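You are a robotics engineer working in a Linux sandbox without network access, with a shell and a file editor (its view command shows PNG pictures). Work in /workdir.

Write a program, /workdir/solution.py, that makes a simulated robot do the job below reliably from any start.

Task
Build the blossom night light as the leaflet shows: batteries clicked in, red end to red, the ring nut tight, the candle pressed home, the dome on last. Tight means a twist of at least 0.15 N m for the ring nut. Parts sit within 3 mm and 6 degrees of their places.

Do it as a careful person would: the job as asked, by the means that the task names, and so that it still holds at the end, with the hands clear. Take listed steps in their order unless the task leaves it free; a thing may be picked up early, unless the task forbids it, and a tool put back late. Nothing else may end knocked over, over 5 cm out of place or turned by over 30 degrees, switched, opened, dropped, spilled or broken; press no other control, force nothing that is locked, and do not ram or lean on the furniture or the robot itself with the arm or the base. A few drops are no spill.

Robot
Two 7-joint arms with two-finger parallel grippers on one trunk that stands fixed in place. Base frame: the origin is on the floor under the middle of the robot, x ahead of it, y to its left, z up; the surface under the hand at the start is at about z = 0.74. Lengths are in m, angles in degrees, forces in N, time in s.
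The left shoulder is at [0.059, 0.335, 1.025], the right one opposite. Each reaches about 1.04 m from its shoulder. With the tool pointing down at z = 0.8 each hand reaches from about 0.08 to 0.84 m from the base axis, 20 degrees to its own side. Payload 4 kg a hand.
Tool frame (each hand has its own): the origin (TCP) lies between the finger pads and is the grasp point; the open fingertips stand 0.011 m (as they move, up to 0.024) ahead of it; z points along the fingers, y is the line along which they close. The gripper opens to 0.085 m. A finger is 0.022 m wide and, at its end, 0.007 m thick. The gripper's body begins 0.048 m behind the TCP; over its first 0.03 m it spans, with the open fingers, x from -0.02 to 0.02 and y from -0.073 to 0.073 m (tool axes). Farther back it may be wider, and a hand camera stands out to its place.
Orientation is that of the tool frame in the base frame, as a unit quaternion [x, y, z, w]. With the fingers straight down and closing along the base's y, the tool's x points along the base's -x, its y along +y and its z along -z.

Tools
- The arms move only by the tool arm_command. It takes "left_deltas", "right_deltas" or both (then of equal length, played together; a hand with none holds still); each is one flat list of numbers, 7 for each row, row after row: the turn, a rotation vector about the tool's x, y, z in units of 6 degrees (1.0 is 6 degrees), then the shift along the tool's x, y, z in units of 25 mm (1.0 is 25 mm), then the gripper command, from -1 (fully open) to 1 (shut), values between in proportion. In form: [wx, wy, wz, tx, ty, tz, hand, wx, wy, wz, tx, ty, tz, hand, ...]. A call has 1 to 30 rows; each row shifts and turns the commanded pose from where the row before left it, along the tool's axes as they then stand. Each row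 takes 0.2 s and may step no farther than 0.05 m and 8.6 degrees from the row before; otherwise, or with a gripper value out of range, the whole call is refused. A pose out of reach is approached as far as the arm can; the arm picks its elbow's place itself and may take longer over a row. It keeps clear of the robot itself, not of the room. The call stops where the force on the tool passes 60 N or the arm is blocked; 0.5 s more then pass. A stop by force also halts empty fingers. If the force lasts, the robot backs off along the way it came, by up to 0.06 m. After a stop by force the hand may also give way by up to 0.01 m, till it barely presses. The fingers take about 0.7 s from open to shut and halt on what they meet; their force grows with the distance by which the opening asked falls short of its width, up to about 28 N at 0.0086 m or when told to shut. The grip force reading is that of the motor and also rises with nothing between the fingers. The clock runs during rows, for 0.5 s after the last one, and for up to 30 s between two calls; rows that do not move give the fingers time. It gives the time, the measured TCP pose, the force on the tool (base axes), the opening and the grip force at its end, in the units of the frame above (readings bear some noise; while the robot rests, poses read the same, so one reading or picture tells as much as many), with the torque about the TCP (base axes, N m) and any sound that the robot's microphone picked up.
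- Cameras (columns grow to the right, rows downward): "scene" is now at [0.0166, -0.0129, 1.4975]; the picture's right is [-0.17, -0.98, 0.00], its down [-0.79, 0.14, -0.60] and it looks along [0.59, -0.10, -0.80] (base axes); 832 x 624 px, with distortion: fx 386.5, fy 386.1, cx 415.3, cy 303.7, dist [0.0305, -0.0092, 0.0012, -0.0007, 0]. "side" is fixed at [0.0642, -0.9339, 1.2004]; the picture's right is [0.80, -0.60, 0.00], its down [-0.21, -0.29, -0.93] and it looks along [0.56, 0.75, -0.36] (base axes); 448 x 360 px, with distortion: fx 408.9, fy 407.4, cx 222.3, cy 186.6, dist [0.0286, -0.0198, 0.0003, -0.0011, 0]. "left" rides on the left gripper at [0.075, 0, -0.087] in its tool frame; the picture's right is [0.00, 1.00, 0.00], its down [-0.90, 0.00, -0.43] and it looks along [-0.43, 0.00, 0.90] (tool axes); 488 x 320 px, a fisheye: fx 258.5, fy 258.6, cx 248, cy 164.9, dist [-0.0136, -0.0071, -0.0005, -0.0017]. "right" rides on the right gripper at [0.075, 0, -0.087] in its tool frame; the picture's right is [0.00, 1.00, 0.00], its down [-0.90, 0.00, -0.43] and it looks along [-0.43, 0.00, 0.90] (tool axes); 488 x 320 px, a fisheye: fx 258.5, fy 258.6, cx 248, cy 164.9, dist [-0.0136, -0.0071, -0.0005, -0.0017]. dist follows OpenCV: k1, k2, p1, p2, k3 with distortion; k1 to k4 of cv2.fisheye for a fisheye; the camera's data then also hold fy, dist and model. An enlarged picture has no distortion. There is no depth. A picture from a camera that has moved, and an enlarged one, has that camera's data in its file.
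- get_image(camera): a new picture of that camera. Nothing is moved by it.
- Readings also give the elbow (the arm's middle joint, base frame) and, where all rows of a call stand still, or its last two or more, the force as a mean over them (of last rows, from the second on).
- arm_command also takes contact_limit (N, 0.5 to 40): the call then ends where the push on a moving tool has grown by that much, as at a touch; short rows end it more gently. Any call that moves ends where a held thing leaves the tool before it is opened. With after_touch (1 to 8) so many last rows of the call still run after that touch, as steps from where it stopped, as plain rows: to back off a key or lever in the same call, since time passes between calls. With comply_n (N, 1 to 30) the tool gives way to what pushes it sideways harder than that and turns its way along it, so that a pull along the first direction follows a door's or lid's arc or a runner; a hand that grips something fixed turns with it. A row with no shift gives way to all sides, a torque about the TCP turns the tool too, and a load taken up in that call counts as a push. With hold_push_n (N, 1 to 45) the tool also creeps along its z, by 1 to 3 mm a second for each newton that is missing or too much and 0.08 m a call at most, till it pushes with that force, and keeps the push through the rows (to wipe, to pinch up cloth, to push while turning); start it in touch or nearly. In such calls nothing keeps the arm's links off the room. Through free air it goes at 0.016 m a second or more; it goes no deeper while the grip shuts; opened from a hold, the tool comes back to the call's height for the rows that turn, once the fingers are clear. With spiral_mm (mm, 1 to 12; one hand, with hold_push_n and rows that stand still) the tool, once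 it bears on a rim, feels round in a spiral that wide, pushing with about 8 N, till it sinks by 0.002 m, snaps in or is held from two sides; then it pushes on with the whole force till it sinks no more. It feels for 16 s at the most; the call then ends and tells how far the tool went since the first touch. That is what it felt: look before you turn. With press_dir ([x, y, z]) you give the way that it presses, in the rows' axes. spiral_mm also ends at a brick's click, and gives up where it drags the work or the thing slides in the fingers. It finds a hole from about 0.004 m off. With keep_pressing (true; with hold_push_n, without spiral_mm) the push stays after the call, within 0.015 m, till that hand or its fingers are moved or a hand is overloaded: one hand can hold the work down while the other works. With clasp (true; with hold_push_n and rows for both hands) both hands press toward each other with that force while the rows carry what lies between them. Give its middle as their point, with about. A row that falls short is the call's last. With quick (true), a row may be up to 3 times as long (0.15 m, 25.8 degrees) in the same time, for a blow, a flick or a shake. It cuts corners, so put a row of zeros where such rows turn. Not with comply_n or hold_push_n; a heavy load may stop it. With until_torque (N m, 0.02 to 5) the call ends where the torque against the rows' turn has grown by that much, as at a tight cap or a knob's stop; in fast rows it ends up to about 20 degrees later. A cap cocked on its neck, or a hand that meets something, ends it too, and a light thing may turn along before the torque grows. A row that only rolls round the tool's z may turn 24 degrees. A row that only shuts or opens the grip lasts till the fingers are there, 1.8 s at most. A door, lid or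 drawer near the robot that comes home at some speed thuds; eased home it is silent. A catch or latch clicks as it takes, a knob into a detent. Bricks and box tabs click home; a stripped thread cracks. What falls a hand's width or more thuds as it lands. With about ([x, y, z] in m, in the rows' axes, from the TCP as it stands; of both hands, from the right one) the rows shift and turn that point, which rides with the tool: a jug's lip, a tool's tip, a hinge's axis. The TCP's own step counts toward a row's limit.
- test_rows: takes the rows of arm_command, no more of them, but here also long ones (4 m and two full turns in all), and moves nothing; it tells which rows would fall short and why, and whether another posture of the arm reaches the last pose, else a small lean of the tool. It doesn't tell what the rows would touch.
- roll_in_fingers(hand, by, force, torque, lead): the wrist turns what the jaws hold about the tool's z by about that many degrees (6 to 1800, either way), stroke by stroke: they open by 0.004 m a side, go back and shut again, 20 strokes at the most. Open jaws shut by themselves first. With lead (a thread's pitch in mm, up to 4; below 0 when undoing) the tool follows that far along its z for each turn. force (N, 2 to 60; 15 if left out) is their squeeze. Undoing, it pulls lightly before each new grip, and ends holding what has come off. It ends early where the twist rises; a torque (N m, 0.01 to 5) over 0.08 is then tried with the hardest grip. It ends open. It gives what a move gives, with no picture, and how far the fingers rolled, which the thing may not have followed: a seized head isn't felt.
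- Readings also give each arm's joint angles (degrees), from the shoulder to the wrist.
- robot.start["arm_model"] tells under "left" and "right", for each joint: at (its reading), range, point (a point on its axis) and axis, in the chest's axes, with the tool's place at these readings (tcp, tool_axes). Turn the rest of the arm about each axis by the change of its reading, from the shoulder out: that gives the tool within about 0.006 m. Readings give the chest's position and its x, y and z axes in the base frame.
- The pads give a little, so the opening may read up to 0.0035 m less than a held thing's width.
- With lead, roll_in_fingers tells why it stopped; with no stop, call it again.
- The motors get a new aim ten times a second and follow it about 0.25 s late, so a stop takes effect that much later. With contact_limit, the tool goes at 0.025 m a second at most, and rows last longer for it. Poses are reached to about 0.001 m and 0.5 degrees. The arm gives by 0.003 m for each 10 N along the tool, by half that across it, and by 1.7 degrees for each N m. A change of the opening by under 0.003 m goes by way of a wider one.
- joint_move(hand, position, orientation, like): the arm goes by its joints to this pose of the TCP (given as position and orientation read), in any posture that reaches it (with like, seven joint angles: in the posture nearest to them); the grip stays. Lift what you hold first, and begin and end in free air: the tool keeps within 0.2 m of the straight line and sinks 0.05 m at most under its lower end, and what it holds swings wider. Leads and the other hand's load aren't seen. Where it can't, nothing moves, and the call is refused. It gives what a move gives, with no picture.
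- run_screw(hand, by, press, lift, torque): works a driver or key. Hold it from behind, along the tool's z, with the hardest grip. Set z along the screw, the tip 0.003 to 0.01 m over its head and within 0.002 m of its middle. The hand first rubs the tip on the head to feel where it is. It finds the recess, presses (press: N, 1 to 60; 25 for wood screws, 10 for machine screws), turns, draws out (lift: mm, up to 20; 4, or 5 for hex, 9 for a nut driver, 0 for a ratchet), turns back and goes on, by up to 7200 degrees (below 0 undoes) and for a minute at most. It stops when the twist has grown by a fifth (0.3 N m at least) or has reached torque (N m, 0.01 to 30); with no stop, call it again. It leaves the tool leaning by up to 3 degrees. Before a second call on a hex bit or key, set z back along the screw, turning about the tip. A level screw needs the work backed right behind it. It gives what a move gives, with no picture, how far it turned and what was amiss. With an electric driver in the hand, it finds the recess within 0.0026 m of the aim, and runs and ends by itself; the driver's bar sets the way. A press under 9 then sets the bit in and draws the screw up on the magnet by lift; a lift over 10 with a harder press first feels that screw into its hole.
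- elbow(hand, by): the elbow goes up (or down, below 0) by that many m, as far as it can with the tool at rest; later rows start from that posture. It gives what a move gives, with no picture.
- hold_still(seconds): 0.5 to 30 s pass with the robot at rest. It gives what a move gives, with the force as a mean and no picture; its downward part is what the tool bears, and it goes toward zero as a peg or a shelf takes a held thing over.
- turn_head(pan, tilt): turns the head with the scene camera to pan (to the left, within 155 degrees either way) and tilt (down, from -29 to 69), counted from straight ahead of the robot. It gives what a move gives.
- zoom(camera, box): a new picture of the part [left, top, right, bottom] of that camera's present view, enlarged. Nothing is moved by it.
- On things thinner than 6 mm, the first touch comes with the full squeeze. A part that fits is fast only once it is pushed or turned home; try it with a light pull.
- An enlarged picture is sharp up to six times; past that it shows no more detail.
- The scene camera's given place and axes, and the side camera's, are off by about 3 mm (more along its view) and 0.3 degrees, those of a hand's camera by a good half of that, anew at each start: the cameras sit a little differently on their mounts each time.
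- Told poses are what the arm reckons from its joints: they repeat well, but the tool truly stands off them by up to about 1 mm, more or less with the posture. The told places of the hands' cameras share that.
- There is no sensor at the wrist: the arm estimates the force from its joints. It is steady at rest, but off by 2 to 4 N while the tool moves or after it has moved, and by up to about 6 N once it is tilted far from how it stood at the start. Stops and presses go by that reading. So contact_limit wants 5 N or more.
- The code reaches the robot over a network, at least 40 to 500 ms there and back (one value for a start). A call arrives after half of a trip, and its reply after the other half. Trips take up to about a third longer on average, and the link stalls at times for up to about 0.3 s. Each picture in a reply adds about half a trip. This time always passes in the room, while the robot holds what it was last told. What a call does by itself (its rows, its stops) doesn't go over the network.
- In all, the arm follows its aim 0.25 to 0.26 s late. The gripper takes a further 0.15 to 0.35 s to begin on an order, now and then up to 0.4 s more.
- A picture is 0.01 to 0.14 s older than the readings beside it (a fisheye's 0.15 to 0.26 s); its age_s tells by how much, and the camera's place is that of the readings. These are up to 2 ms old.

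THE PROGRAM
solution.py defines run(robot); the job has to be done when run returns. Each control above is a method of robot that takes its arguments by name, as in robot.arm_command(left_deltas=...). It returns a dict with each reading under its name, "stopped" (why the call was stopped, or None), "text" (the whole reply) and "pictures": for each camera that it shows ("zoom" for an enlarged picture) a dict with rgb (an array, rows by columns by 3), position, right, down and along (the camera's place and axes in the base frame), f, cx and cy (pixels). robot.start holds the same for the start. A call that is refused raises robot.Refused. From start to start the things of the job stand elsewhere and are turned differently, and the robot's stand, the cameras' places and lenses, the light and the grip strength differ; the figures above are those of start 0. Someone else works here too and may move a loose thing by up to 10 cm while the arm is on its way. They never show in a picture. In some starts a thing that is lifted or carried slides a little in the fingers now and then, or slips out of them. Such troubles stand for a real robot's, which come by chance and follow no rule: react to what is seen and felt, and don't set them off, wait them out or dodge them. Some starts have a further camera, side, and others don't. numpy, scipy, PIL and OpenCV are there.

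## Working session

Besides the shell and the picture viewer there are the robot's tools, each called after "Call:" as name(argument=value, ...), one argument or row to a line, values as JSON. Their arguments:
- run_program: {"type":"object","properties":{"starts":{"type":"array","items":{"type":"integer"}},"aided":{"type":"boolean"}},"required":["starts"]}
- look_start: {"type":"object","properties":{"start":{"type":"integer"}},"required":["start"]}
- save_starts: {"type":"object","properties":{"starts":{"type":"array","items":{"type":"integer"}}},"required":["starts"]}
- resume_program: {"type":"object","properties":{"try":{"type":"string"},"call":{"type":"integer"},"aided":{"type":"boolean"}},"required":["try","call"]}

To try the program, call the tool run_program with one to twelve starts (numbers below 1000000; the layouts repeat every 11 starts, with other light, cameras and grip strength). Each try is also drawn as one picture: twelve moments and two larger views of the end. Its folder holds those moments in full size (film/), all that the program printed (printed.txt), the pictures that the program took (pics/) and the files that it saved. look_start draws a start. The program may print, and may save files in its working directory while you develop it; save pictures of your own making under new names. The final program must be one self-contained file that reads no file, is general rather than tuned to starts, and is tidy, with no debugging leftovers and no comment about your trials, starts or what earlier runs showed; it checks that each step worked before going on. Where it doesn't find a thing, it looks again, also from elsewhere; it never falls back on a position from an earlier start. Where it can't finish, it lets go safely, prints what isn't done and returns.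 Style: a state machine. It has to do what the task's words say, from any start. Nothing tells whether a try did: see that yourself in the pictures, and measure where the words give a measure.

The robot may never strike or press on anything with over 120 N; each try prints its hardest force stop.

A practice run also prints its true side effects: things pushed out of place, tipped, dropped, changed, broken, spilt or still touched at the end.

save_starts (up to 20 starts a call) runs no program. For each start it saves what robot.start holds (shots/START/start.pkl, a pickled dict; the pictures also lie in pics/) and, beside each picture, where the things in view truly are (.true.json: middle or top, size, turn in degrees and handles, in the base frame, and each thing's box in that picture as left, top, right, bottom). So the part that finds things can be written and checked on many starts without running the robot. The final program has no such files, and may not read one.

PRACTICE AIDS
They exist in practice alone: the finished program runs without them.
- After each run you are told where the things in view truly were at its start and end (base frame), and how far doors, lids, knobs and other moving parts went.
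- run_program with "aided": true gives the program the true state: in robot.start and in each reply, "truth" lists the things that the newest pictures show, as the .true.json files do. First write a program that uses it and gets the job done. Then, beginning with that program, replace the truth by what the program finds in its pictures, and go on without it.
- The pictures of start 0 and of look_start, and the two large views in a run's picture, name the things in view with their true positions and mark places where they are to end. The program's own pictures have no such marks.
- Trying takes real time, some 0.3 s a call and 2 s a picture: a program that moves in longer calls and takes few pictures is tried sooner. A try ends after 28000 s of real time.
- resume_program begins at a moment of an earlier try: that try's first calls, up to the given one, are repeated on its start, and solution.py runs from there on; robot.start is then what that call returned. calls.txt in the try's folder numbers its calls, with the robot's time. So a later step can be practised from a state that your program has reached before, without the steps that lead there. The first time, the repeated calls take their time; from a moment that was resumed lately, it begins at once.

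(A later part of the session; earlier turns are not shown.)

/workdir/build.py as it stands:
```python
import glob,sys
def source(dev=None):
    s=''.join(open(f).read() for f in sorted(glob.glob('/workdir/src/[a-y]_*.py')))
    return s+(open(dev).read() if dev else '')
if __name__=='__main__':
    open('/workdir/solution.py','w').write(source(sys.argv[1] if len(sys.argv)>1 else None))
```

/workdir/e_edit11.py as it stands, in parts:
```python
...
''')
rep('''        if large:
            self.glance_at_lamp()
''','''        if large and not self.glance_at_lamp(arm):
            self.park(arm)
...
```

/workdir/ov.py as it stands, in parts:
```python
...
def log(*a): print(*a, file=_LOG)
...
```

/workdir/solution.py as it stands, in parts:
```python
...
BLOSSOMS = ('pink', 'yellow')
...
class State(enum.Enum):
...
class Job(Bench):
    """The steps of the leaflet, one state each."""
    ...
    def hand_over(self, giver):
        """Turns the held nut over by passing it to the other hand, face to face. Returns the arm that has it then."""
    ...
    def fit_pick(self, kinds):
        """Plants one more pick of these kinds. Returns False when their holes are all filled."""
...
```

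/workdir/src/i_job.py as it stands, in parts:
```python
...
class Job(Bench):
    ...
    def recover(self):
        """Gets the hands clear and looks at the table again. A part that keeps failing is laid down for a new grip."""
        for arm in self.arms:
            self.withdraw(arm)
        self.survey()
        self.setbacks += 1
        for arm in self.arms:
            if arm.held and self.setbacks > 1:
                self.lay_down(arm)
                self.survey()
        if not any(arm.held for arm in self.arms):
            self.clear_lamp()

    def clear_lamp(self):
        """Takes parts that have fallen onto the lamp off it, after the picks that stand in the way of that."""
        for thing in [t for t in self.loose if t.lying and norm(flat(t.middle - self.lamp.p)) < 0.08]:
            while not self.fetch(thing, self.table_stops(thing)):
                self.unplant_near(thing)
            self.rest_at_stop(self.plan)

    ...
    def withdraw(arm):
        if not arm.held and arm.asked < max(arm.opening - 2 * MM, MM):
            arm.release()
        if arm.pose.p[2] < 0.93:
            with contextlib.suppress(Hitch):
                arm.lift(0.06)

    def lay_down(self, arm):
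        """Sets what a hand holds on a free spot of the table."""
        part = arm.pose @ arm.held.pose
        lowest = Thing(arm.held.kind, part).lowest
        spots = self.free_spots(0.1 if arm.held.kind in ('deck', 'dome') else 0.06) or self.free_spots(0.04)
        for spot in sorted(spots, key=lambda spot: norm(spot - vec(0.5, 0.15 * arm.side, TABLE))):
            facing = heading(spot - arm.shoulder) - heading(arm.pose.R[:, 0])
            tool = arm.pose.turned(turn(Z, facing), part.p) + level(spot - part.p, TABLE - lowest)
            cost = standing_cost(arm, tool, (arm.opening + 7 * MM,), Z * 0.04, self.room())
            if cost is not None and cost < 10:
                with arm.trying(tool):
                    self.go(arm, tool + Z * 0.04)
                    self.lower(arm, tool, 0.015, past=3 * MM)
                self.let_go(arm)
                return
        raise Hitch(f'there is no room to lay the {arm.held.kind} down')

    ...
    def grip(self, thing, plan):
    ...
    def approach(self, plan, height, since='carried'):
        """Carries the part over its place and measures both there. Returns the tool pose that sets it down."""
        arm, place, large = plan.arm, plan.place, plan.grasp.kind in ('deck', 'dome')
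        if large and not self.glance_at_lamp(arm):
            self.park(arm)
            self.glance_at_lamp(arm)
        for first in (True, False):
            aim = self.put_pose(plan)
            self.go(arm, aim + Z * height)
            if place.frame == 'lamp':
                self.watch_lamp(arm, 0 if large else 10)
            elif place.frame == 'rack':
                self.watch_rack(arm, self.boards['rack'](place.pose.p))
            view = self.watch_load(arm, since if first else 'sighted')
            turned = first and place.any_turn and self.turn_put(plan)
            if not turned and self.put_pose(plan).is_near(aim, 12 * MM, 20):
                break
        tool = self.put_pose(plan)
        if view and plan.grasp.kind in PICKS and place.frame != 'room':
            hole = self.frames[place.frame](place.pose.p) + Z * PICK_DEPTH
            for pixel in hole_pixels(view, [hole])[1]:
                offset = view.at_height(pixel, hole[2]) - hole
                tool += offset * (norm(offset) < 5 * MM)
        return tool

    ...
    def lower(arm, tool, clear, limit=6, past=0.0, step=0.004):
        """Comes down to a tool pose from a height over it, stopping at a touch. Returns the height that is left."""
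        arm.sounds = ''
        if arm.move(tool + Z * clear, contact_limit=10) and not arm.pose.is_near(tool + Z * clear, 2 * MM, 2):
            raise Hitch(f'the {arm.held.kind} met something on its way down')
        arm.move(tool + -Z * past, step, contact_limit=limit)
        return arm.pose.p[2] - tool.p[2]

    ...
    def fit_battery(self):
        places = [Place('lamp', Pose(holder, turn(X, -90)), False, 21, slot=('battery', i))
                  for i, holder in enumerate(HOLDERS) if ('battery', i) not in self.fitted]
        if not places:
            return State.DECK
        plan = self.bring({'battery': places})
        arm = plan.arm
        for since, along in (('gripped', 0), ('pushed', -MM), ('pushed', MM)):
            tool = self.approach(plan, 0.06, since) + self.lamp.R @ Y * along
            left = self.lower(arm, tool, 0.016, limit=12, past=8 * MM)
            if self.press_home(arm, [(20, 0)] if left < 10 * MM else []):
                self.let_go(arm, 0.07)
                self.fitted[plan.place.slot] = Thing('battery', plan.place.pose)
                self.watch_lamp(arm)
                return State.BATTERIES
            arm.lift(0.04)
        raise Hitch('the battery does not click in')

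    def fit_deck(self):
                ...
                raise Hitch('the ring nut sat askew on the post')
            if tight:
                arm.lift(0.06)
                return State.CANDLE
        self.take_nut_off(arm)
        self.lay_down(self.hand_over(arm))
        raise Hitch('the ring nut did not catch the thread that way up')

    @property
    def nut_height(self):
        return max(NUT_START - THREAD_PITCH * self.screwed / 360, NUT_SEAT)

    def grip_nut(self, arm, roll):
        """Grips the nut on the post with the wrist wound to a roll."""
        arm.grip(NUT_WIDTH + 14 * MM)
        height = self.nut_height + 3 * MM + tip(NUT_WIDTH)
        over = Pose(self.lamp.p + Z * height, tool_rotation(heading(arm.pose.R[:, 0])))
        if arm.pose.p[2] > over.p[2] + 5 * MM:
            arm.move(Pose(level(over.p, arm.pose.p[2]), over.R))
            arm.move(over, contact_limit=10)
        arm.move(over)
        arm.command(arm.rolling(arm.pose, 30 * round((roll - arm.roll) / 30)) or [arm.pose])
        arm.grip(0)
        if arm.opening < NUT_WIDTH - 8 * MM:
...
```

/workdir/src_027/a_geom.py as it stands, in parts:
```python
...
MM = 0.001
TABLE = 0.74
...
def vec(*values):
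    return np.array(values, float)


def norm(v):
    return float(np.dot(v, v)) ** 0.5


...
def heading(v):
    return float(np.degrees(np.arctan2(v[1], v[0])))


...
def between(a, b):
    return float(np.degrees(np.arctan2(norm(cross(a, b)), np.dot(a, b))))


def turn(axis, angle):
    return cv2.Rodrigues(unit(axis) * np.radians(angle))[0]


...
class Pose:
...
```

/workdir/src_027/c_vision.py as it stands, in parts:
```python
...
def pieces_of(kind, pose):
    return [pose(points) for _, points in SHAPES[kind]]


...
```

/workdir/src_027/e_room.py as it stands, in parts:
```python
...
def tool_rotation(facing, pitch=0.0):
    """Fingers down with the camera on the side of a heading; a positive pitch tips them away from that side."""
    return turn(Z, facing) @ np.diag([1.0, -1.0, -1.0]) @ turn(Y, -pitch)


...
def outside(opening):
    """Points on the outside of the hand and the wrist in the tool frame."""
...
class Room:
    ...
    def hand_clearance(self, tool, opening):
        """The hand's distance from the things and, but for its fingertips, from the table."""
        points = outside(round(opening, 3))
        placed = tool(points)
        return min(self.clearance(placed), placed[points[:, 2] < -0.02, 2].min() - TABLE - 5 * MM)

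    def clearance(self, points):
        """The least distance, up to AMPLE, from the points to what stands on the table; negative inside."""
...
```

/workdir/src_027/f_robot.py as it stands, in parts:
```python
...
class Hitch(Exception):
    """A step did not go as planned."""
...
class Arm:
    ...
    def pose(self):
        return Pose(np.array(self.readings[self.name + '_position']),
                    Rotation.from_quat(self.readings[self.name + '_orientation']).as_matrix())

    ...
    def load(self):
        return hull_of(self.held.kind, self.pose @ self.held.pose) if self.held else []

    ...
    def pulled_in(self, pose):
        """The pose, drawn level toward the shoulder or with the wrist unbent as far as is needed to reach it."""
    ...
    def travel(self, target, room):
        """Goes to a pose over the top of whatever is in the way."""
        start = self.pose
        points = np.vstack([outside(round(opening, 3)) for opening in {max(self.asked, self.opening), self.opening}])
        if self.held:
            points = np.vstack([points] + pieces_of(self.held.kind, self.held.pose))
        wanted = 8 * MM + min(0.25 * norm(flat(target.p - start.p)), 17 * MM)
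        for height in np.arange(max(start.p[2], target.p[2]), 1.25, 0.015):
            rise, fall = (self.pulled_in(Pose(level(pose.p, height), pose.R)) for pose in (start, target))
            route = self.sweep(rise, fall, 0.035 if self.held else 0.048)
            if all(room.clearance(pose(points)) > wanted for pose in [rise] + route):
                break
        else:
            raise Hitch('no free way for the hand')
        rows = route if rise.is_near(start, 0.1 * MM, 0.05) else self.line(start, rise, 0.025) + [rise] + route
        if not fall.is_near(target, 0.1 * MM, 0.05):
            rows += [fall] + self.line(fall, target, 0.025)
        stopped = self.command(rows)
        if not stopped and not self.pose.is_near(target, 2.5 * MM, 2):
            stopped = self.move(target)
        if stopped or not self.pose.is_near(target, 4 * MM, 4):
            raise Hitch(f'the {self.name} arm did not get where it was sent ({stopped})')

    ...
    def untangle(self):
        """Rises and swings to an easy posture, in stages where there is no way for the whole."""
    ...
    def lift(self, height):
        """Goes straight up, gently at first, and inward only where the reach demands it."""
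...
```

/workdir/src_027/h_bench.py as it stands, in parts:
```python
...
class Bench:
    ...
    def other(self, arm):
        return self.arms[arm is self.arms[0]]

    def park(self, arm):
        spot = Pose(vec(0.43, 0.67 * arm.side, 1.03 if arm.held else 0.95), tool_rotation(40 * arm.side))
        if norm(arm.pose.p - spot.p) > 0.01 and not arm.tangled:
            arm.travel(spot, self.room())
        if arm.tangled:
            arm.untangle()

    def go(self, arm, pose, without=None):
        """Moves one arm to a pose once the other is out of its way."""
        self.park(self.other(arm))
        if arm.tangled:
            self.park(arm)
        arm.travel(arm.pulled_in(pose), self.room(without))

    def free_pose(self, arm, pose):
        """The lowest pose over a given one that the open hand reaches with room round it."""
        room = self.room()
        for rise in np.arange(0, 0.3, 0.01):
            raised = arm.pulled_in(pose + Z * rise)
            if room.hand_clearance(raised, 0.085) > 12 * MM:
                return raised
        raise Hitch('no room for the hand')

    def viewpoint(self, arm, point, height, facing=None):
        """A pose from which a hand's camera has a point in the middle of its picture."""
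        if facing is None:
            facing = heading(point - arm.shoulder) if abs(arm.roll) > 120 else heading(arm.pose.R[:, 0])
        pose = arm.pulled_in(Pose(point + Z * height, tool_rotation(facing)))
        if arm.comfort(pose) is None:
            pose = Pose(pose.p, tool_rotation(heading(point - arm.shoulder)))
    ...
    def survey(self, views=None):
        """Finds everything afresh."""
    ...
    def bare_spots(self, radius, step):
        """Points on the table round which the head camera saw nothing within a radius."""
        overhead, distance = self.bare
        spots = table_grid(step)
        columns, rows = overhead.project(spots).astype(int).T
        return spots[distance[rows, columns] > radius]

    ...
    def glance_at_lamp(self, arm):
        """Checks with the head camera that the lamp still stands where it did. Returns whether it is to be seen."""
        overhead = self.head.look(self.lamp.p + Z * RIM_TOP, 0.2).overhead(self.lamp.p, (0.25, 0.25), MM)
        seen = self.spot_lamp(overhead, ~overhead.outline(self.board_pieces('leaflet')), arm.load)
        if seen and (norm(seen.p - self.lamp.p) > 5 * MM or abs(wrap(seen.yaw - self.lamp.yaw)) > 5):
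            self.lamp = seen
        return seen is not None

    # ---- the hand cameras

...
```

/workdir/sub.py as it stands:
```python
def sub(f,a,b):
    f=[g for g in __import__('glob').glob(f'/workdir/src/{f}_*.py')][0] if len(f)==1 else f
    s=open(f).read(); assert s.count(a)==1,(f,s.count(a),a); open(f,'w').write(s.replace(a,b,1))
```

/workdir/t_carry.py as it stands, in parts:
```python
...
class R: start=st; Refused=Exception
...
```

View /workdir/v/a.png

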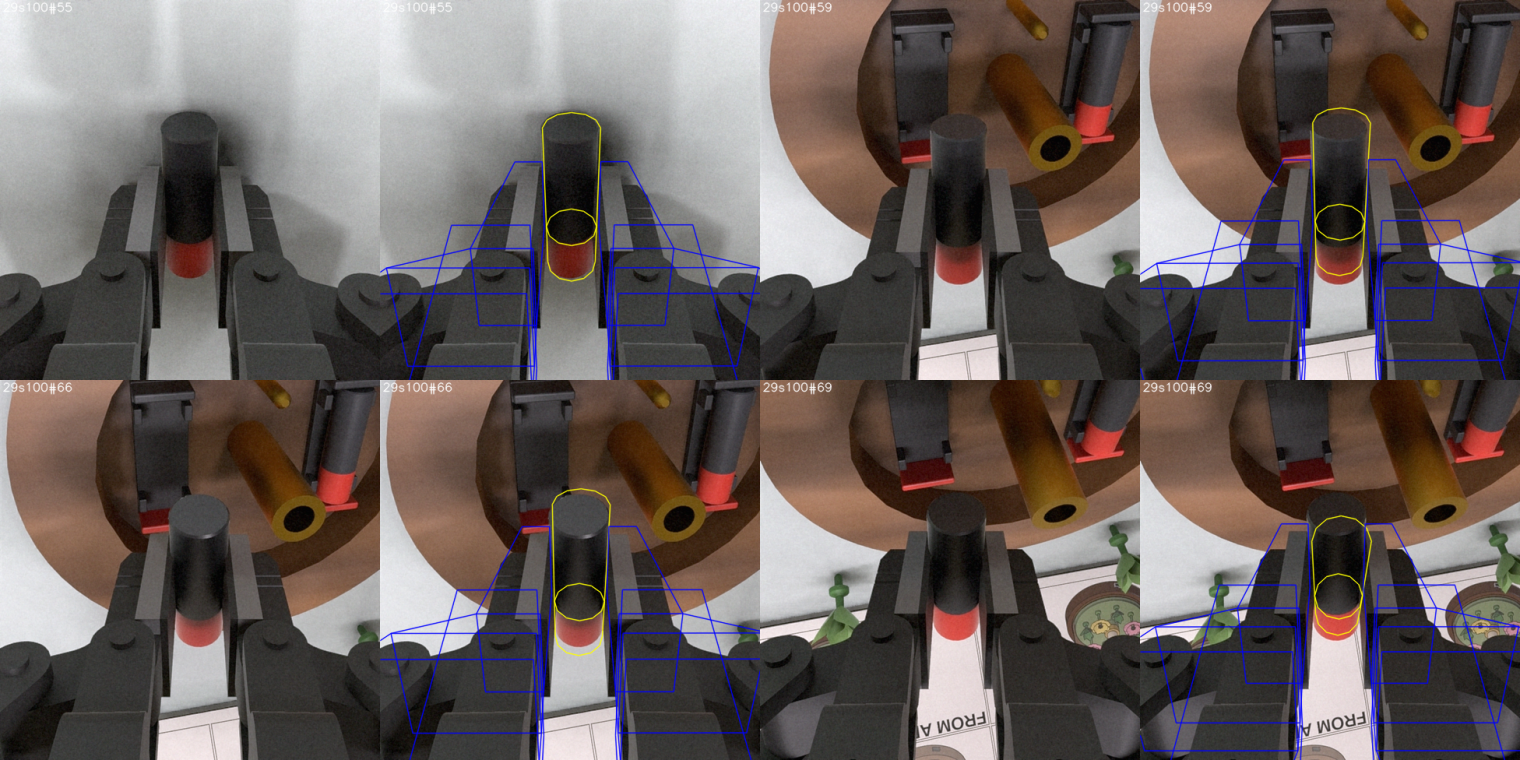

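```bash
cd /workdir && cp -r src src_029 && python3 - <<'E'
from sub import sub
sub('h', '''    def park(self, arm):
        spot = Pose(vec(0.43, 0.67 * arm.side, 1.03 if arm.held else 0.95), tool_rotation(40 * arm.side))
        if norm(arm.pose.p - spot.p) > 0.01 and not arm.tangled:
            arm.travel(spot, self.room())
        if arm.tangled:
            arm.untangle()

    def go(self, arm, pose, without=None):
        """Moves one arm to a pose once the other is out of its way."""
        self.park(self.other(arm))
        if arm.tangled:
            self.park(arm)
        arm.travel(arm.pulled_in(pose), self.room(without))

    def free_pose(self, arm, pose):
        """The lowest pose over a given one that the open hand reaches with room round it."""
        room = self.room()
        for rise in np.arange(0, 0.3, 0.01):
            raised = arm.pulled_in(pose + Z * rise)
            if room.hand_clearance(raised, 0.085) > 12 * MM:
                return raised
        raise Hitch('no room for the hand')
''', '''    def park(self, arm):
        """Moves an empty hand out of the head camera's sight of the table. A load stays over a bare spot of it."""
        spot = Pose(vec(0.43, 0.67 * arm.side, 0.95), tool_rotation(40 * arm.side))
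        if arm.held:
            below = min(self.bare_spots(0.04, 0.03), key=lambda bare: norm(bare - vec(0.42, 0.38 * arm.side, TABLE)))
            hanging = arm.pose.p[2] - np.vstack(arm.load)[:, 2].min()
            rotation = turn(Z, heading(below - arm.shoulder) - heading(arm.pose.R[:, 0])) @ arm.pose.R
            spot = self.free_pose(arm, Pose(below + Z * (hanging + 0.1), rotation))
        if norm(arm.pose.p - spot.p) > 0.01 and (arm.held or not arm.tangled):
            arm.travel(spot, self.room())
        if arm.tangled and not arm.held:
            arm.untangle()

    def go(self, arm, pose, without=None):
        """Moves one arm to a pose once the other is out of its way."""
        self.park(self.other(arm))
        if arm.tangled and not arm.held:
            self.park(arm)
        arm.travel(arm.pulled_in(pose), self.room(without))

    def free_pose(self, arm, pose):
        """The lowest pose over a given one that the hand reaches with room round it, even open, and round its load."""
        room = self.room()
        for rise in np.arange(0, 0.3, 0.01):
            raised = arm.pulled_in(pose + Z * rise)
            if min(room.hand_clearance(raised, 0.085), room.clearance(raised(arm.surface))) > 12 * MM:
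                return raised
        raise Hitch('no room for the hand')
''')
sub('f', '''    @property
    def load_has_slid(self):''', '''    @property
    def surface(self):
        """Points on the hand, as open as it is and as it is about to be, and on its load, in the tool frame."""
        hand = [outside(round(opening, 3)) for opening in {max(self.asked, self.opening), self.opening}]
        return np.vstack(hand + (pieces_of(self.held.kind, self.held.pose) if self.held else []))

    @property
    def load_has_slid(self):''')
sub('f', '''        start = self.pose
        points = np.vstack([outside(round(opening, 3)) for opening in {max(self.asked, self.opening), self.opening}])
        if self.held:
            points = np.vstack([points] + pieces_of(self.held.kind, self.held.pose))
''', '''        start, points = self.pose, self.surface
''')
sub('i', '''        """Gets the hands clear and looks at the table again. A part that keeps failing is laid down for a new grip."""
        for arm in self.arms:
            self.withdraw(arm)
        self.survey()
        self.setbacks += 1
        for arm in self.arms:
            if arm.held and self.setbacks > 1:
                self.lay_down(arm)
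                self.survey()
        if not any(arm.held for arm in self.arms):
            self.clear_lamp()
''', '''        """Gets the hands clear and looks again. A part that is still in the hand gets a second try after a look at
        the lamp; then it is laid down for a new grip, and the whole table is looked over."""
        self.setbacks += 1
        for arm in self.arms:
            self.withdraw(arm)
        for arm in self.arms:
            if arm.held and self.setbacks == 1:
                self.park(arm)
                return self.glance_at_lamp(arm)
            if arm.held:
                self.lay_down(arm)
        self.survey()
        self.clear_lamp()
''')
sub('i', '''                    self.go(arm, tool + Z * 0.04)
                    self.lower(arm, tool, 0.015, past=3 * MM)''', '''                    self.go(arm, tool + Z * 0.1)
                    self.lower(arm, tool, 0.015, past=3 * MM)''')
sub('i', '''        if large and not self.glance_at_lamp(arm):
            self.park(arm)
            self.glance_at_lamp(arm)
''', '''        if large:
            self.glance_at_lamp(arm)
''')
sub('h', '''        """Checks with the head camera that the lamp still stands where it did. Returns whether it is to be seen."""''',
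 '''        """Checks with the head camera, if that sees the lamp past an arm's load, that it still stands where it did."""''')
sub('h', '''            self.lamp = seen
        return seen is not None

    # ---- the hand cameras''', '''            self.lamp = seen

    # ---- the hand cameras''')
sub('i', '''            tool = self.approach(plan, 0.06, since) + self.lamp.R @ Y * along
            left =''', '''            tool = self.approach(plan, 0.06, since) + self.lamp.R @ Y * along
            if between(tool.axis, -Z) > plan.place.lean + 4:
                break
            left =''')
sub('i', '''            arm.lift(0.04)
        raise Hitch('the battery does not click in')''', '''            arm.lift(0.04)
        self.lay_down(arm)
        raise Hitch('the battery does not click in')''')
E
cat inj.py nuttest.py nud.py; grep -n 'the lamp is not where' -B8 -A22 runs/02[89]_*/log.txt | cut -c1-170 | head -70
```

```text
# ---- fault injection (practice only)
_I = {}
_getattr = Spy.__getattr__
def _spy(s, name):
    f = _getattr(s, name)
    def call(**k):
        j = _S['job']; key = next((x for x in k if x.endswith('deltas')), None)
        arm = key and j.arms[key.startswith('right')]
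        stack = [x.name for x in _tb.extract_stack()]
        if arm and arm.held and 'travel' in stack and 'approach' in stack and 'park' not in stack and len(k[key]) > 35:
            kind = 'blossom' if arm.held.kind in BLOSSOMS else arm.held.kind
            n, p = _I['drops'].get(kind, (0, 0))
            if n and _I['rng'].random() < p:
                _I['drops'][kind] = (n - 1, p)
                rows = np.array(k[key]).reshape(-1, 7)[:26]
                at = len(rows) if _I['rng'].random() < .4 else _I['rng'].integers(2, len(rows))
                rows = np.vstack([rows[:at + 3], np.zeros((4, 7))]); rows[:, 6] = 1
                rows[at:, 6] = max(-1, 1 - 2 * (arm.opening + .012) / .085)
                log(f'INJECT {kind} row {at} of {len(k[key]) // 7}')
                k[key] = [float(x) for x in rows.ravel()]
                r = dict(f(**k)); r['text'] += ' left the tool'; arm.asked = r[arm.name + '_opening']
                return r
        return f(**k)
    return call
Spy.__getattr__ = _spy
Arm.load_has_slid = property(lambda self: abs(self.opening - self.held.closed) > 0.4 * MM or self.held.blindness > 0)
_run = run
def run(robot):
    seed = int(sum(abs(x) for x in list(robot.start['left_position']) + list(robot.start['right_position'])) * 1e4) + int(robot.start['pictures']['scene']['rgb'].sum() % 1000)
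    _I['rng'] = np.random.default_rng(seed)
    if _I['rng'].random() < EARLY:
        log('scenario early'); _I['drops'] = {'battery': (1, .5), 'deck': (1, .9), 'nut': (1, .9), 'candle': (1, 1)}
        SKIP.update(fit_leaf='DOME'); _I['drops']['dome'] = (1, 1)
    else:
        log('scenario late'); _I['drops'] = {'leaf': (2, .4), 'blossom': (3, .5)}
        SKIP.update(fit_battery='DECK')
    _run(robot)
EARLY = .45


# ---- nut tests (practice only)
MODE = None
_fit_nut = Job.fit_nut
def _fn(self):
    if _S.get('did'): return _fit_nut(self)
    _S['did'] = True
    mode = MODE or ('flip' if self.lamp.p[1] > -0.12 else 'cock')
    log('TEST', mode)
    plan = self.bring({'nut': [Place('lamp', Pose(Z * NUT_START), True, 1)]})
    arm = plan.arm
    if mode == 'flip' and self.lamp.p[1] < -0.07:
        for j, d in (([78.8, 50.2, 48.1, 134.0, 44.9, -36.8, -65.2], 30), ([73.9, 72.6, 77.2, 80.7, 135.6, -98.8, -124.2], 30), ([43.4, 63.6, 21.2, 67.7, 146.5, -96.8, -17.8], 30), ([51.8, 59.4, 79.4, 106.4, 117.3, -72.9, -123.6], 30), ([78.2, 60.3, 64.7, 119.8, 39.1, -33.7, 97.4], 25), ([-31, 27, 5, 71, 175, -82, -170], 0), ([103, -38, -100, 71, 0, 82, -20], 0)):
            try:
                self.park(self.other(arm)); self.park(arm)
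                arm.EASY_POSTURE = vec(*j) - vec(0, d, 0, 0, 0, 0, 0)
                log('TEST into'); arm.untangle()
            except Hitch as e: log('!!!', repr(e))
            del arm.EASY_POSTURE
            try:
                if j[0] == 78.8:
                    arm.move(Pose(vec(.412, .016, .85), arm.pose.R)); log('joints', arm.joints)
                    arm.move(Pose(vec(.412, .016, .85), tool_rotation(-35, -32))); arm.move(Pose(vec(.412, .016, 1.02), arm.pose.R))
                log('TEST out of', arm.joints, arm.held is not None); arm.untangle(); log('joints', arm.joints)
            except Hitch as e: log('!!!', repr(e))
        return State.DONE
    if mode == 'flip':
        self.lay_down(self.hand_over(arm))
        raise Hitch('test flip')
    tool = self.approach(plan, 0.04)
    centre = (tool @ arm.held.pose)(Z * 5.5 * MM)
    tilted = min((tool.turned(turn(tool.R[:, 1], a), centre) for a in (38, -38)), key=lambda t: between(arm.forearm(t), t.axis))
    arm.move(tilted + Z * 0.04)
    arm.move(tilted, 0.003, contact_limit=8)
    arm.release(14 * MM)
    arm.lift(0.06)
    arm.move(tool + Z * 0.05)
    self.fitted['nut'], self.screwed = Thing('nut', Pose(Z * NUT_SEAT)), 0.0
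    return State.TIGHTEN
Job.fit_nut = _fn
_prep = Job.prepare
def _pp(self):
    _prep(self)
    return State.DECK
Job.prepare = _pp
def _end(self): return State.DONE
Job.fit_candle = _end
Job.fit_leaf = _end
_after(Job, 'nut_stands_proud', lambda j, r, dt, arm: log('COCKED', r, fv(arm.pose.p)))

# ---- forced nudges (practice only)
_fetch = Job.fetch
_N = {'done': set()}
def _f(self, thing, places):
    key = thing.kind
    if thing.lying and key not in _N['done'] and len(_N['done']) < 3:
        if sum(t.kind == key for t in self.loose) == 1 or _N.get('seen') is thing or True:
            _N['seen'] = thing
            if not thing.measured: self.measure_from_above(thing)
            log('INJECT nudge', key)
            _N['done'].add(key)
            ok = self.nudge(thing)
            log('nudged', ok)
            raise Hitch('forced nudge')
    return _fetch(self, thing, places)
Job.fetch = _f
runs/028_start87/log.txt-927-  #473 pic right
runs/028_start87/log.txt-928-  #474 763s r4 [599.1 -126.2 1027.3] f29 l8 op85.1 F[-1 1 -1] j7 5,35,-2/-3  
runs/028_start87/log.txt-929-  #475 pic right
runs/028_start87/log.txt-930-    fit knob 0.88
runs/028_start87/log.txt-931-    fit knob 0.88
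runs/028_start87/log.txt-932-measure 1s dome [601.2 -125.5 849.5] y29.9 t0.5 h-164
runs/028_start87/log.txt-933-  #476 pic right
runs/028_start87/log.txt-934-    fit lamp 0.65
runs/028_start87/log.txt:935:!!! Hitch('the lamp is not where it was')
runs/028_start87/log.txt-936-=== recover at 763s call 476
runs/028_start87/log.txt-937-  #477 768s r17 [431.6 -671.1 951.4] f-40 l0 op85.1 F[1 -1 0] j7 -46,31,0/-14  
runs/028_start87/log.txt-938-  #478 pic scene
runs/028_start87/log.txt-939-  #479 pic scene
runs/028_start87/log.txt-940-  #480 pic scene
runs/028_start87/log.txt-941-  #481 pic scene
runs/028_start87/log.txt-942-  #482 pic scene
runs/028_start87/log.txt-943-  #483 pic scene
runs/028_start87/log.txt-944-survey 3s boards {'rack': ('[641.9 122.9 740.0]', 89.3), 'rest': ('[515.5 146.2 740.0]', 90.2), 'leaflet': ('[770.2 -95.8 740.0]', -0.6)} 
runs/028_start87/log.txt-945-   dome [599.0 -124.5 847.5] y0.0 t0.0 h0 s1.00 
runs/028_start87/log.txt-946-   base [601.6 -126.2 772.0] y-104.4 t0.0 h0 s1.00
runs/028_start87/log.txt-947-=== fit_dome at 768s call 483
runs/028_start87/log.txt-948-plan dome [599 -125 770] t0 right c0.1 w27 take f30 l0 -> lamp  f30 l0 0s
runs/028_start87/log.txt-949-  #484 778s r19 [598.4 -124.0 1028.9] f100 l0 op85.1 F[-0 0 -1] j7 0,48,58/69  
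runs/028_start87/log.txt-950-  #485 pic right
runs/028_start87/log.txt-951-  #486 780s r6 [599.2 -124.7 1028.8] f30 l0 op85.1 F[-0 -0 -1] j7 19,39,8/-2  
runs/028_start87/log.txt-952-  #487 pic right
runs/028_start87/log.txt-953-    fit knob 0.87
runs/028_start87/log.txt-954-    fit knob 0.88
runs/028_start87/log.txt-955-measure 0s dome [601.4 -125.3 849.5] y-0.0 t0.5 h-158
runs/028_start87/log.txt-956-plan dome [602 -125 772] t0 right c0.1 w27 take f45 l0 -> lamp  f45 l0 0s
runs/028_start87/log.txt-957-  #488 783s r6 [600.0 -125.3 964.1] f45 l0 op41.1 F[-2 0 -0] j7 17,40,22/12  
--
runs/028_start89/log.txt-816-  #395 pic right
runs/028_start89/log.txt-817-  #396 704s r6 [584.5 -47.7 1029.1] f75 l0 op85.3 F[-0 -1 -1] j7 23,42,43/38  
runs/028_start89/log.txt-818-  #397 pic right
runs/028_start89/log.txt-819-    fit knob 0.88
runs/028_start89/log.txt-820-    fit knob 0.88
runs/028_start89/log.txt-821-measure 0s dome [584.3 -46.7 847.3] y30.0 t0.2 h-148
runs/028_start89/log.txt-822-  #398 pic right
runs/028_start89/log.txt-823-    fit lamp 0.64
runs/028_start89/log.txt:824:!!! Hitch('the lamp is not where it was')
runs/028_start89/log.txt-825-=== recover at 704s call 398
runs/028_start89/log.txt-826-  #399 710s r20 [424.8 -668.5 947.7] f-40 l0 op85.3 F[-1 -1 -1] j7 -31,31,12/-14  
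runs/028_start89/log.txt-827-  #400 711s r1 [430.3 -669.9 950.1] f-40 l0 op85.3 F[-0 -0 -2] j7 -31,31,12/-14  
runs/028_start89/log.txt-828-  #401 pic scene
runs/028_start89/log.txt-829-  #402 pic scene
runs/028_start89/log.txt-830-  #403 pic scene
runs/028_start89/log.txt-831-  #404 pic scene
runs/028_start89/log.txt-832-  #405 pic scene
runs/028_start89/log.txt-833-  #406 pic scene
runs/028_start89/log.txt-834-survey 3s boards {'rack': ('[650.5 194.4 740.0]', 89.9), 'rest': ('[515.1 194.2 740.0]', 90.0), 'leaflet': ('[771.8 -50.2 740.0]', -0.0)} 
runs/028_start89/log.txt-835-   dome [583.2 -46.7 847.5] y0.0 t0.0 h0 s1.00 
runs/028_start89/log.txt-836-   base [586.3 -46.9 772.0] y-101.9 t0.0 h0 s1.00
runs/028_start89/log.txt-837-=== fit_dome at 711s call 406
runs/028_start89/log.txt-838-plan dome [583 -47 770] t0 right c0.1 w27 take f60 l0 -> lamp  f60 l0 0s
runs/028_start89/log.txt-839-  #407 721s r19 [584.6 -45.9 1025.8] f-10 l1 op85.3 F[0 -2 -1] j7 29,42,-38/-48  
runs/028_start89/log.txt-840-  #408 722s r1 [584.3 -47.6 1027.3] f-10 l0 op85.3 F[-0 -1 -1] j7 29,42,-38/-48  
runs/028_start89/log.txt-841-  #409 pic right
runs/028_start89/log.txt-842-  #410 724s r6 [583.4 -46.6 1027.8] f61 l0 op85.3 F[-0 -0 -0] j7 12,48,16/22  
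runs/028_start89/log.txt-843-  #411 pic right
runs/028_start89/log.txt-844-    fit knob 0.86
runs/028_start89/log.txt-845-    fit knob 0.86
runs/028_start89/log.txt-846-measure 0s dome [584.8 -46.6 849.4] y-0.0 t0.1 h-166
```

```bash
cd /workdir && python3 - <<'E'
from sub import sub
sub('h', '''            hanging = arm.pose.p[2] - np.vstack(arm.load)[:, 2].min()
            rotation = turn(Z, heading(below - arm.shoulder) - heading(arm.pose.R[:, 0])) @ arm.pose.R
            spot = self.free_pose(arm, Pose(below + Z * (hanging + 0.1), rotation))
''', '''            spot = self.free_pose(arm, Pose(below + Z * (arm.surface[:, 2].max() + 0.1), spot.R))
''')
sub('i', '''                return self.glance_at_lamp(arm)
''', '''                self.glance_at_lamp(arm)
                return
''')
sub('i', '''(arm.opening + 7 * MM,), Z * 0.04, self.room())''', '''(arm.opening + 7 * MM,), Z * 0.1, self.room())''')
E
grep -l 'the lamp is not where' runs/*/log.txt runs/*/printed.txt 2>/dev/null | tr '\n' ' '; cat t_carry.py | head -40
```

```text
runs/015_start1/log.txt runs/015_start3/log.txt runs/015_start6/log.txt runs/018_start13/log.txt runs/018_start16/log.txt runs/018_start21/log.txt runs/020_start34/log.txt runs/020_start35/log.txt runs/020_start36/log.txt runs/020_start37/log.txt runs/020_start38/log.txt runs/021_start41/log.txt runs/022_start45/log.txt runs/025_start61/log.txt runs/025_start64/log.txt runs/028_start87/log.txt runs/028_start89/log.txt runs/015_start1/printed.txt runs/015_start3/printed.txt runs/015_start6/printed.txt runs/018_start13/printed.txt runs/018_start16/printed.txt runs/018_start21/printed.txt runs/020_start34/printed.txt runs/020_start35/printed.txt runs/020_start36/printed.txt runs/020_start37/printed.txt runs/020_start38/printed.txt runs/021_start41/printed.txt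 runs/022_start45/printed.txt runs/025_start61/printed.txt runs/025_start64/printed.txt runs/028_start87/printed.txt runs/028_start89/printed.txt import re,glob,build,numpy as np,sys
exec(build.source())
import pickle
from cases import cases
# replay travel heights: pose before (after lift) and after each carry
st=pickle.load(open(sorted(glob.glob('shots/*/start.pkl'))[0],'rb'))
class R: start=st; Refused=Exception
tot=[]
for run in sorted(glob.glob('runs/028*')):
    cs=cases(run[5:]); out=[]
    for a,b in zip(cs,cs[1:]):
        if not(a.held and 'grip' in a.why and 'approach' in b.why and b.held and b.cam==a.cam): continue
        rd=dict(st); rd.update(a.arms); arm=Arm(R,a.cam,rd)
        p=a.tool+Z*0.045; rd[a.cam+'_position']=p.p
        arm.asked=0; arm.held=Grasp(a.held[0],Pose(*a.held[1]),a.held[2],a.held[3],0)
        rows=[]; 
        def cmd(r,**k): rows.extend(r); rd[a.cam+'_position']=r[-1].p; rd[a.cam+'_orientation']=Rotation.from_matrix(r[-1].R).as_quat()
        arm.command=cmd
        bench=a.bench(); arm.travel(b.tool,bench.room())
        low=[min(np.vstack(pieces_of(a.held[0],r@arm.held.pose))[:,2])-TABLE for r in rows]
        out.append(f'{a.held[0][:3]}{max(low)*100:.0f}'); tot.append(max(low))
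    print(run[-2:],' '.join(out))
print(np.percentile(tot,[25,50,75,90,97])*100)
```

```bash
cd /workdir && cat > set.py <<'E'

# ---- forced setbacks (practice only)
_ap = Job.approach
_Q = {}
def _a(self, plan, *a, **k):
    tool = _ap(self, plan, *a, **k)
    kind = 'blossom' if plan.grasp.kind in BLOSSOMS else plan.grasp.kind
    if plan.place.frame == 'lamp' and _Q.setdefault(kind, 0) < 2:
        _Q[kind] += 1
        if kind == 'nut' and _Q[kind] == 2:
            plan.arm.lift(0.06)
            log('TEST hand over')
            self.lay_down(self.hand_over(self.hand_over(plan.arm)))
        raise Hitch('TEST setback')
    return tool
Job.approach = _a
def _fl(self):
    self.fit_pick(('leaf',)); return State.BLOSSOMS
def _fb(self):
    self.fit_pick(BLOSSOMS); return State.DOME
Job.fit_leaf, Job.fit_blossom = _fl, _fb
E
cat ov.py set.py > /tmp/ovi.py; python3 build.py /tmp/ovi.py; python3 -c "import ast;ast.parse(open('solution.py').read())"
```

```text
(no output)
```

Call:
run_program(
  starts=[1,4,7,9],
  aided=true,
)

```text
start 1: the program ran to its end; ended at 900 s after 578 calls; force stops 0; side effects: none; picture: runs/030_start1/film.png
truly, at the start (base frame, m): lamp base middle [0.582, -0.044, 0.772], turned -88.0 degrees; deck middle [0.47, -0.293, 0.751], turned 163.0 degrees; leaf pick middle [0.773, 0.285, 0.762], turned 170.0 degrees; blossom pick middle [0.616, 0.1, 0.774], turned 43.0 degrees; leaf pick middle [0.719, 0.045, 0.762], turned -7.0 degrees; blossom pick middle [0.438, 0.367, 0.766], turned 118.0 degrees; leaf pick middle [0.723, -0.133, 0.762], turned 28.0 degrees; blossom pick middle [0.827, 0.226, 0.766], turned 166.0 degrees; leaf pick middle [0.684, 0.227, 0.77], turned -90.0 degrees; blossom pick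 middle [0.627, 0.4, 0.766], turned 102.0 degrees; dome middle [0.694, -0.363, 0.817], turned -84.0 degrees; battery middle [0.406, 0.07, 0.747], turned -144.0 degrees; battery middle [0.379, 0.283, 0.747], turned -5.0 degrees; ring nut middle [0.515, 0.173, 0.751], turned -29.0 degrees; electric candle middle [0.515, 0.285, 0.791], turned 90.0 degrees; night light leaflet middle [0.87, -0.05, 0.873], turned -90.0 degrees
truly, at the end (base frame, m): lamp base middle [0.58, -0.044, 0.772], turned -103.0 degrees; deck middle [0.58, -0.045, 0.781], turned -103.0 degrees; leaf pick middle [0.773, 0.285, 0.762], turned 170.0 degrees; blossom pick middle [0.389, 0.161, 0.751], turned 119.0 degrees; leaf pick middle [0.527, -0.034, 0.792], turned -37.0 degrees; blossom pick middle [0.536, -0.071, 0.796], turned 90.0 degrees; leaf pick middle [0.426, -0.197, 0.762], turned -94.0 degrees; blossom pick middle [0.827, 0.226, 0.766], turned 166.0 degrees; leaf pick middle [0.684, 0.227, 0.77], turned -90.0 degrees; blossom pick middle [0.627, 0.4, 0.766], turned 102.0 degrees; dome middle [0.578, -0.045, 0.847], turned -90.0 degrees; battery middle [0.588, -0.009, 0.761], turned -104.0 degrees; battery middle [0.572, -0.079, 0.761], turned -103.0 degrees; ring nut middle [0.58, -0.044, 0.797], turned 16.0 degrees; electric candle middle [0.579, -0.044, 0.835], turned 111.0 degrees; teal t-shirt middle [0.693, -0.57, 0.772], its own corners (two of the hem, then the upper outer ends) [[0.614, -0.575, 0.741], [0.686, -0.566, 0.741], [0.743, -0.669, 0.741], [0.638, -0.494, 0.741]], the middle of its top edge [0.777, -0.593, 0.745], 20% lying open
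While clicking in the batteries: TEST setback
While clicking in the batteries: TEST setback
While clicking in the batteries: the battery does not click in
While setting the deck on the base: TEST setback
While setting the deck on the base: TEST setback
While setting the ring nut on the post: TEST setback
While setting the ring nut on the post: the nut left the fingers
While setting the ring nut on the post: the nut left the fingers
While pressing the candle home: TEST setback
While pressing the candle home: TEST setback
While planting the leaves: TEST setback
While planting the leaves: TEST setback
While planting the blossoms: TEST setback
While planting the blossoms: TEST setback
While setting the dome on: TEST setback
While setting the dome on: TEST setback
The night light is built.
robot time 900 calls 578 pics 230

start 4: the program ran to its end; ended at 1168 s after 627 calls; force stops 0; side effects: none; picture: runs/030_start4/film.png
truly, at the start (base frame, m): lamp base middle [0.575, -0.2, 0.772], turned -90.0 degrees; deck middle [0.449, -0.403, 0.751], turned -171.0 degrees; leaf pick middle [0.779, 0.203, 0.762], turned 18.0 degrees; blossom pick middle [0.755, 0.121, 0.766], turned 43.0 degrees; leaf pick middle [0.616, 0.013, 0.77], turned -90.0 degrees; blossom pick middle [0.595, 0.229, 0.766], turned -61.0 degrees; leaf pick middle [0.437, -0.126, 0.762], turned 162.0 degrees; blossom pick middle [0.719, -0.157, 0.766], turned -148.0 degrees; leaf pick middle [0.702, -0.258, 0.762], turned 81.0 degrees; blossom pick middle [0.416, 0.169, 0.766], turned 49.0 degrees; dome middle [0.682, -0.453, 0.817], turned -98.0 degrees; battery middle [0.409, 0.026, 0.747], turned 15.0 degrees; battery middle [0.847, 0.043, 0.747], turned 108.0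 degrees; ring nut middle [0.375, -0.183, 0.745], turned 156.0 degrees; electric candle middle [0.536, 0.141, 0.791], turned 88.0 degrees; cell rest middle [0.533, 0.051, 0.75], turned -92.0 degrees
truly, at the end (base frame, m): lamp base middle [0.573, -0.205, 0.772], turned -106.0 degrees; deck middle [0.574, -0.206, 0.781], turned -106.0 degrees; leaf pick middle [0.779, 0.203, 0.762], turned 18.0 degrees; blossom pick middle [0.755, 0.121, 0.766], turned 43.0 degrees; leaf pick middle [0.616, 0.013, 0.77], turned -90.0 degrees; blossom pick middle [0.595, 0.229, 0.766], turned -61.0 degrees; leaf pick middle [0.283, -0.112, 0.749], turned 105.0 degrees; blossom pick middle [0.719, -0.157, 0.766], turned -148.0 degrees; leaf pick middle [0.589, -0.155, 0.792], turned 120.0 degrees; blossom pick middle [0.529, -0.23, 0.796], turned -16.0 degrees; dome middle [0.574, -0.207, 0.847], turned -115.0 degrees; battery middle [0.583, -0.171, 0.761], turned -106.0 degrees; battery middle [0.563, -0.24, 0.761], turned -107.0 degrees; ring nut middle [0.573, -0.205, 0.797], turned -43.0 degrees; electric candle middle [0.574, -0.205, 0.835], turned 97.0 degrees; teal t-shirt middle [0.693, -0.72, 0.772], its own corners (two of the hem, then the upper outer ends) [[0.614, -0.725, 0.741], [0.686, -0.716, 0.741], [0.743, -0.819, 0.741], [0.639, -0.644, 0.741]], the middle of its top edge [0.777, -0.743, 0.745], 20% lying open
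While clicking in the batteries: the battery is not where it was
While clicking in the batteries: TEST setback
While clicking in the batteries: TEST setback
While setting the deck on the base: TEST setback
While setting the deck on the base: TEST setback
While setting the ring nut on the post: TEST setback
While setting the ring nut on the post: TEST setback
While pressing the candle home: TEST setback
While pressing the candle home: TEST setback
While planting the leaves: TEST setback
While planting the leaves: TEST setback
While planting the blossoms: TEST setback
While planting the blossoms: TEST setback
While planting the blossoms: the yellow pick does not find its hole
While setting the dome on: TEST setback
While setting the dome on: TEST setback
The night light is built.
robot time 1168 calls 627 pics 240

start 7: the program ran to its end; ended at 234 s after 136 calls; force stops 0; side effects: light deck is still touched; picture: runs/030_start7/film.png
truly, at the start (base frame, m): lamp base middle [0.576, -0.187, 0.772], turned -93.0 degrees; deck middle [0.487, -0.429, 0.751], turned 4.0 degrees; leaf pick middle [0.502, 0.204, 0.762], turned 139.0 degrees; blossom pick middle [0.716, -0.055, 0.766], turned -57.0 degrees; leaf pick middle [0.596, 0.261, 0.762], turned 29.0 degrees; blossom pick middle [0.727, -0.212, 0.766], turned -127.0 degrees; leaf pick middle [0.732, -0.346, 0.762], turned 82.0 degrees; blossom pick middle [0.421, 0.017, 0.766], turned -142.0 degrees; leaf pick middle [0.337, 0.148, 0.762], turned -162.0 degrees; blossom pick middle [0.678, 0.194, 0.766], turned 118.0 degrees; dome middle [0.693, -0.513, 0.817], turned -89.0 degrees; battery middle [0.852, 0.066, 0.747], turned -22.0 degrees; battery middle [0.794, 0.085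, 0.747], turned -153.0 degrees; ring nut middle [0.403, -0.293, 0.745], turned -176.0 degrees; electric candle middle [0.515, 0.135, 0.791], turned 90.0 degrees; cell rest middle [0.515, 0.045, 0.75], turned -90.0 degrees
truly, at the end (base frame, m): lamp base middle [0.576, -0.187, 0.772], turned -93.0 degrees; deck middle [0.578, -0.186, 0.953], turned -94.0 degrees; leaf pick middle [0.502, 0.204, 0.762], turned 139.0 degrees; blossom pick middle [0.716, -0.055, 0.766], turned -57.0 degrees; leaf pick middle [0.596, 0.261, 0.762], turned 29.0 degrees; blossom pick middle [0.727, -0.212, 0.766], turned -127.0 degrees; leaf pick middle [0.732, -0.346, 0.762], turned 82.0 degrees; blossom pick middle [0.421, 0.017, 0.766], turned -142.0 degrees; leaf pick middle [0.337, 0.148, 0.762], turned -162.0 degrees; blossom pick middle [0.678, 0.194, 0.766], turned 118.0 degrees; dome middle [0.693, -0.513, 0.817], turned -89.0 degrees; battery middle [0.574, -0.223, 0.761], turned -94.0 degrees; battery middle [0.578, -0.151, 0.761], turned -94.0 degrees; ring nut middle [0.403, -0.293, 0.745], turned -176.0 degrees; electric candle middle [0.515, 0.135, 0.791], turned 90.0 degrees; night light leaflet middle [0.87, -0.2, 0.873], turned -90.0 degrees
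While clicking in the batteries: TEST setback
While clicking in the batteries: TEST setback
While setting the deck on the base: TEST setback
While setting the deck on the base: TEST setback
While setting the deck on the base: there is no room to lay the deck down
While setting the deck on the base: there is no room to lay the deck down
While setting the deck on the base: there is no room to lay the deck down
While setting the deck on the base: there is no room to lay the deck down
While setting the deck on the base: there is no room to lay the deck down
While setting the deck on the base: there is no room to lay the deck down
While setting the deck on the base: there is no room to lay the deck down
While clearing the right hand: there is no room to lay the deck down
Not done: setting the deck on the base, setting the ring nut on the post, tightening the ring nut, pressing the candle home, planting the leaves, planting the blossoms, checking the picks, setting the dome on.
robot time 234 calls 136 pics 59

start 9: the program ran to its end; ended at 949 s after 563 calls; force stops 0; side effects: none; picture: runs/030_start9/film.png
truly, at the start (base frame, m): lamp base middle [0.695, -0.136, 0.772], turned -3.0 degrees; deck middle [0.45, -0.207, 0.751], turned 81.0 degrees; leaf pick middle [0.828, 0.128, 0.762], turned -76.0 degrees; blossom pick middle [0.923, 0.203, 0.766], turned 140.0 degrees; leaf pick middle [0.693, 0.289, 0.762], turned -115.0 degrees; blossom pick middle [0.594, 0.331, 0.766], turned 103.0 degrees; leaf pick middle [0.433, 0.192, 0.762], turned 150.0 degrees; blossom pick middle [0.44, 0.087, 0.766], turned 96.0 degrees; leaf pick middle [0.785, 0.192, 0.762], turned 116.0 degrees; blossom pick middle [0.461, -0.062, 0.766], turned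 -83.0 degrees; dome middle [0.65, -0.461, 0.817], turned 0.0 degrees; battery middle [0.578, 0.09, 0.753], turned -163.0 degrees; battery middle [0.607, 0.252, 0.747], turned -116.0 degrees; ring nut middle [0.556, -0.079, 0.745], turned -162.0 degrees; electric candle middle [0.584, 0.184, 0.791], turned 84.0 degrees; cell rest middle [0.575, 0.094, 0.75], turned -96.0 degrees
truly, at the end (base frame, m): lamp base middle [0.694, -0.128, 0.772], turned -22.0 degrees; deck middle [0.693, -0.127, 0.781], turned -19.0 degrees; leaf pick middle [0.828, 0.128, 0.762], turned -76.0 degrees; blossom pick middle [0.923, 0.203, 0.766], turned 140.0 degrees; leaf pick middle [0.643, -0.109, 0.792], turned 107.0 degrees; blossom pick middle [0.594, 0.331, 0.766], turned 103.0 degrees; leaf pick middle [0.41, -0.256, 0.749], turned 137.0 degrees; blossom pick middle [0.44, 0.087, 0.766], turned 96.0 degrees; leaf pick middle [0.785, 0.192, 0.762], turned 116.0 degrees; blossom pick middle [0.715, -0.172, 0.796], turned 148.0 degrees; dome middle [0.692, -0.127, 0.847], turned 20.0 degrees; battery middle [0.661, -0.114, 0.761], turned -23.0 degrees; battery middle [0.727, -0.141, 0.762], turned -21.0 degrees; ring nut middle [0.694, -0.128, 0.797], turned 49.0 degrees; electric candle middle [0.694, -0.128, 0.835], turned 49.0 degrees; teal t-shirt middle [0.743, -0.671, 0.772], its own corners (two of the hem, then the upper outer ends) [[0.664, -0.675, 0.741], [0.736, -0.667, 0.741], [0.792, -0.769, 0.741], [0.688, -0.594, 0.741]], the middle of its top edge [0.827, -0.693, 0.745], 20% lying open
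While clicking in the batteries: TEST setback
While clicking in the batteries: TEST setback
While setting the deck on the base: TEST setback
While setting the deck on the base: TEST setback
While setting the ring nut on the post: TEST setback
While setting the ring nut on the post: TEST setback
While pressing the candle home: TEST setback
While pressing the candle home: TEST setback
While planting the leaves: TEST setback
While planting the leaves: TEST setback
While planting the blossoms: TEST setback
While planting the blossoms: TEST setback
While setting the dome on: TEST setback
While setting the dome on: TEST setback
The night light is built.
robot time 949 calls 563 pics 214
```

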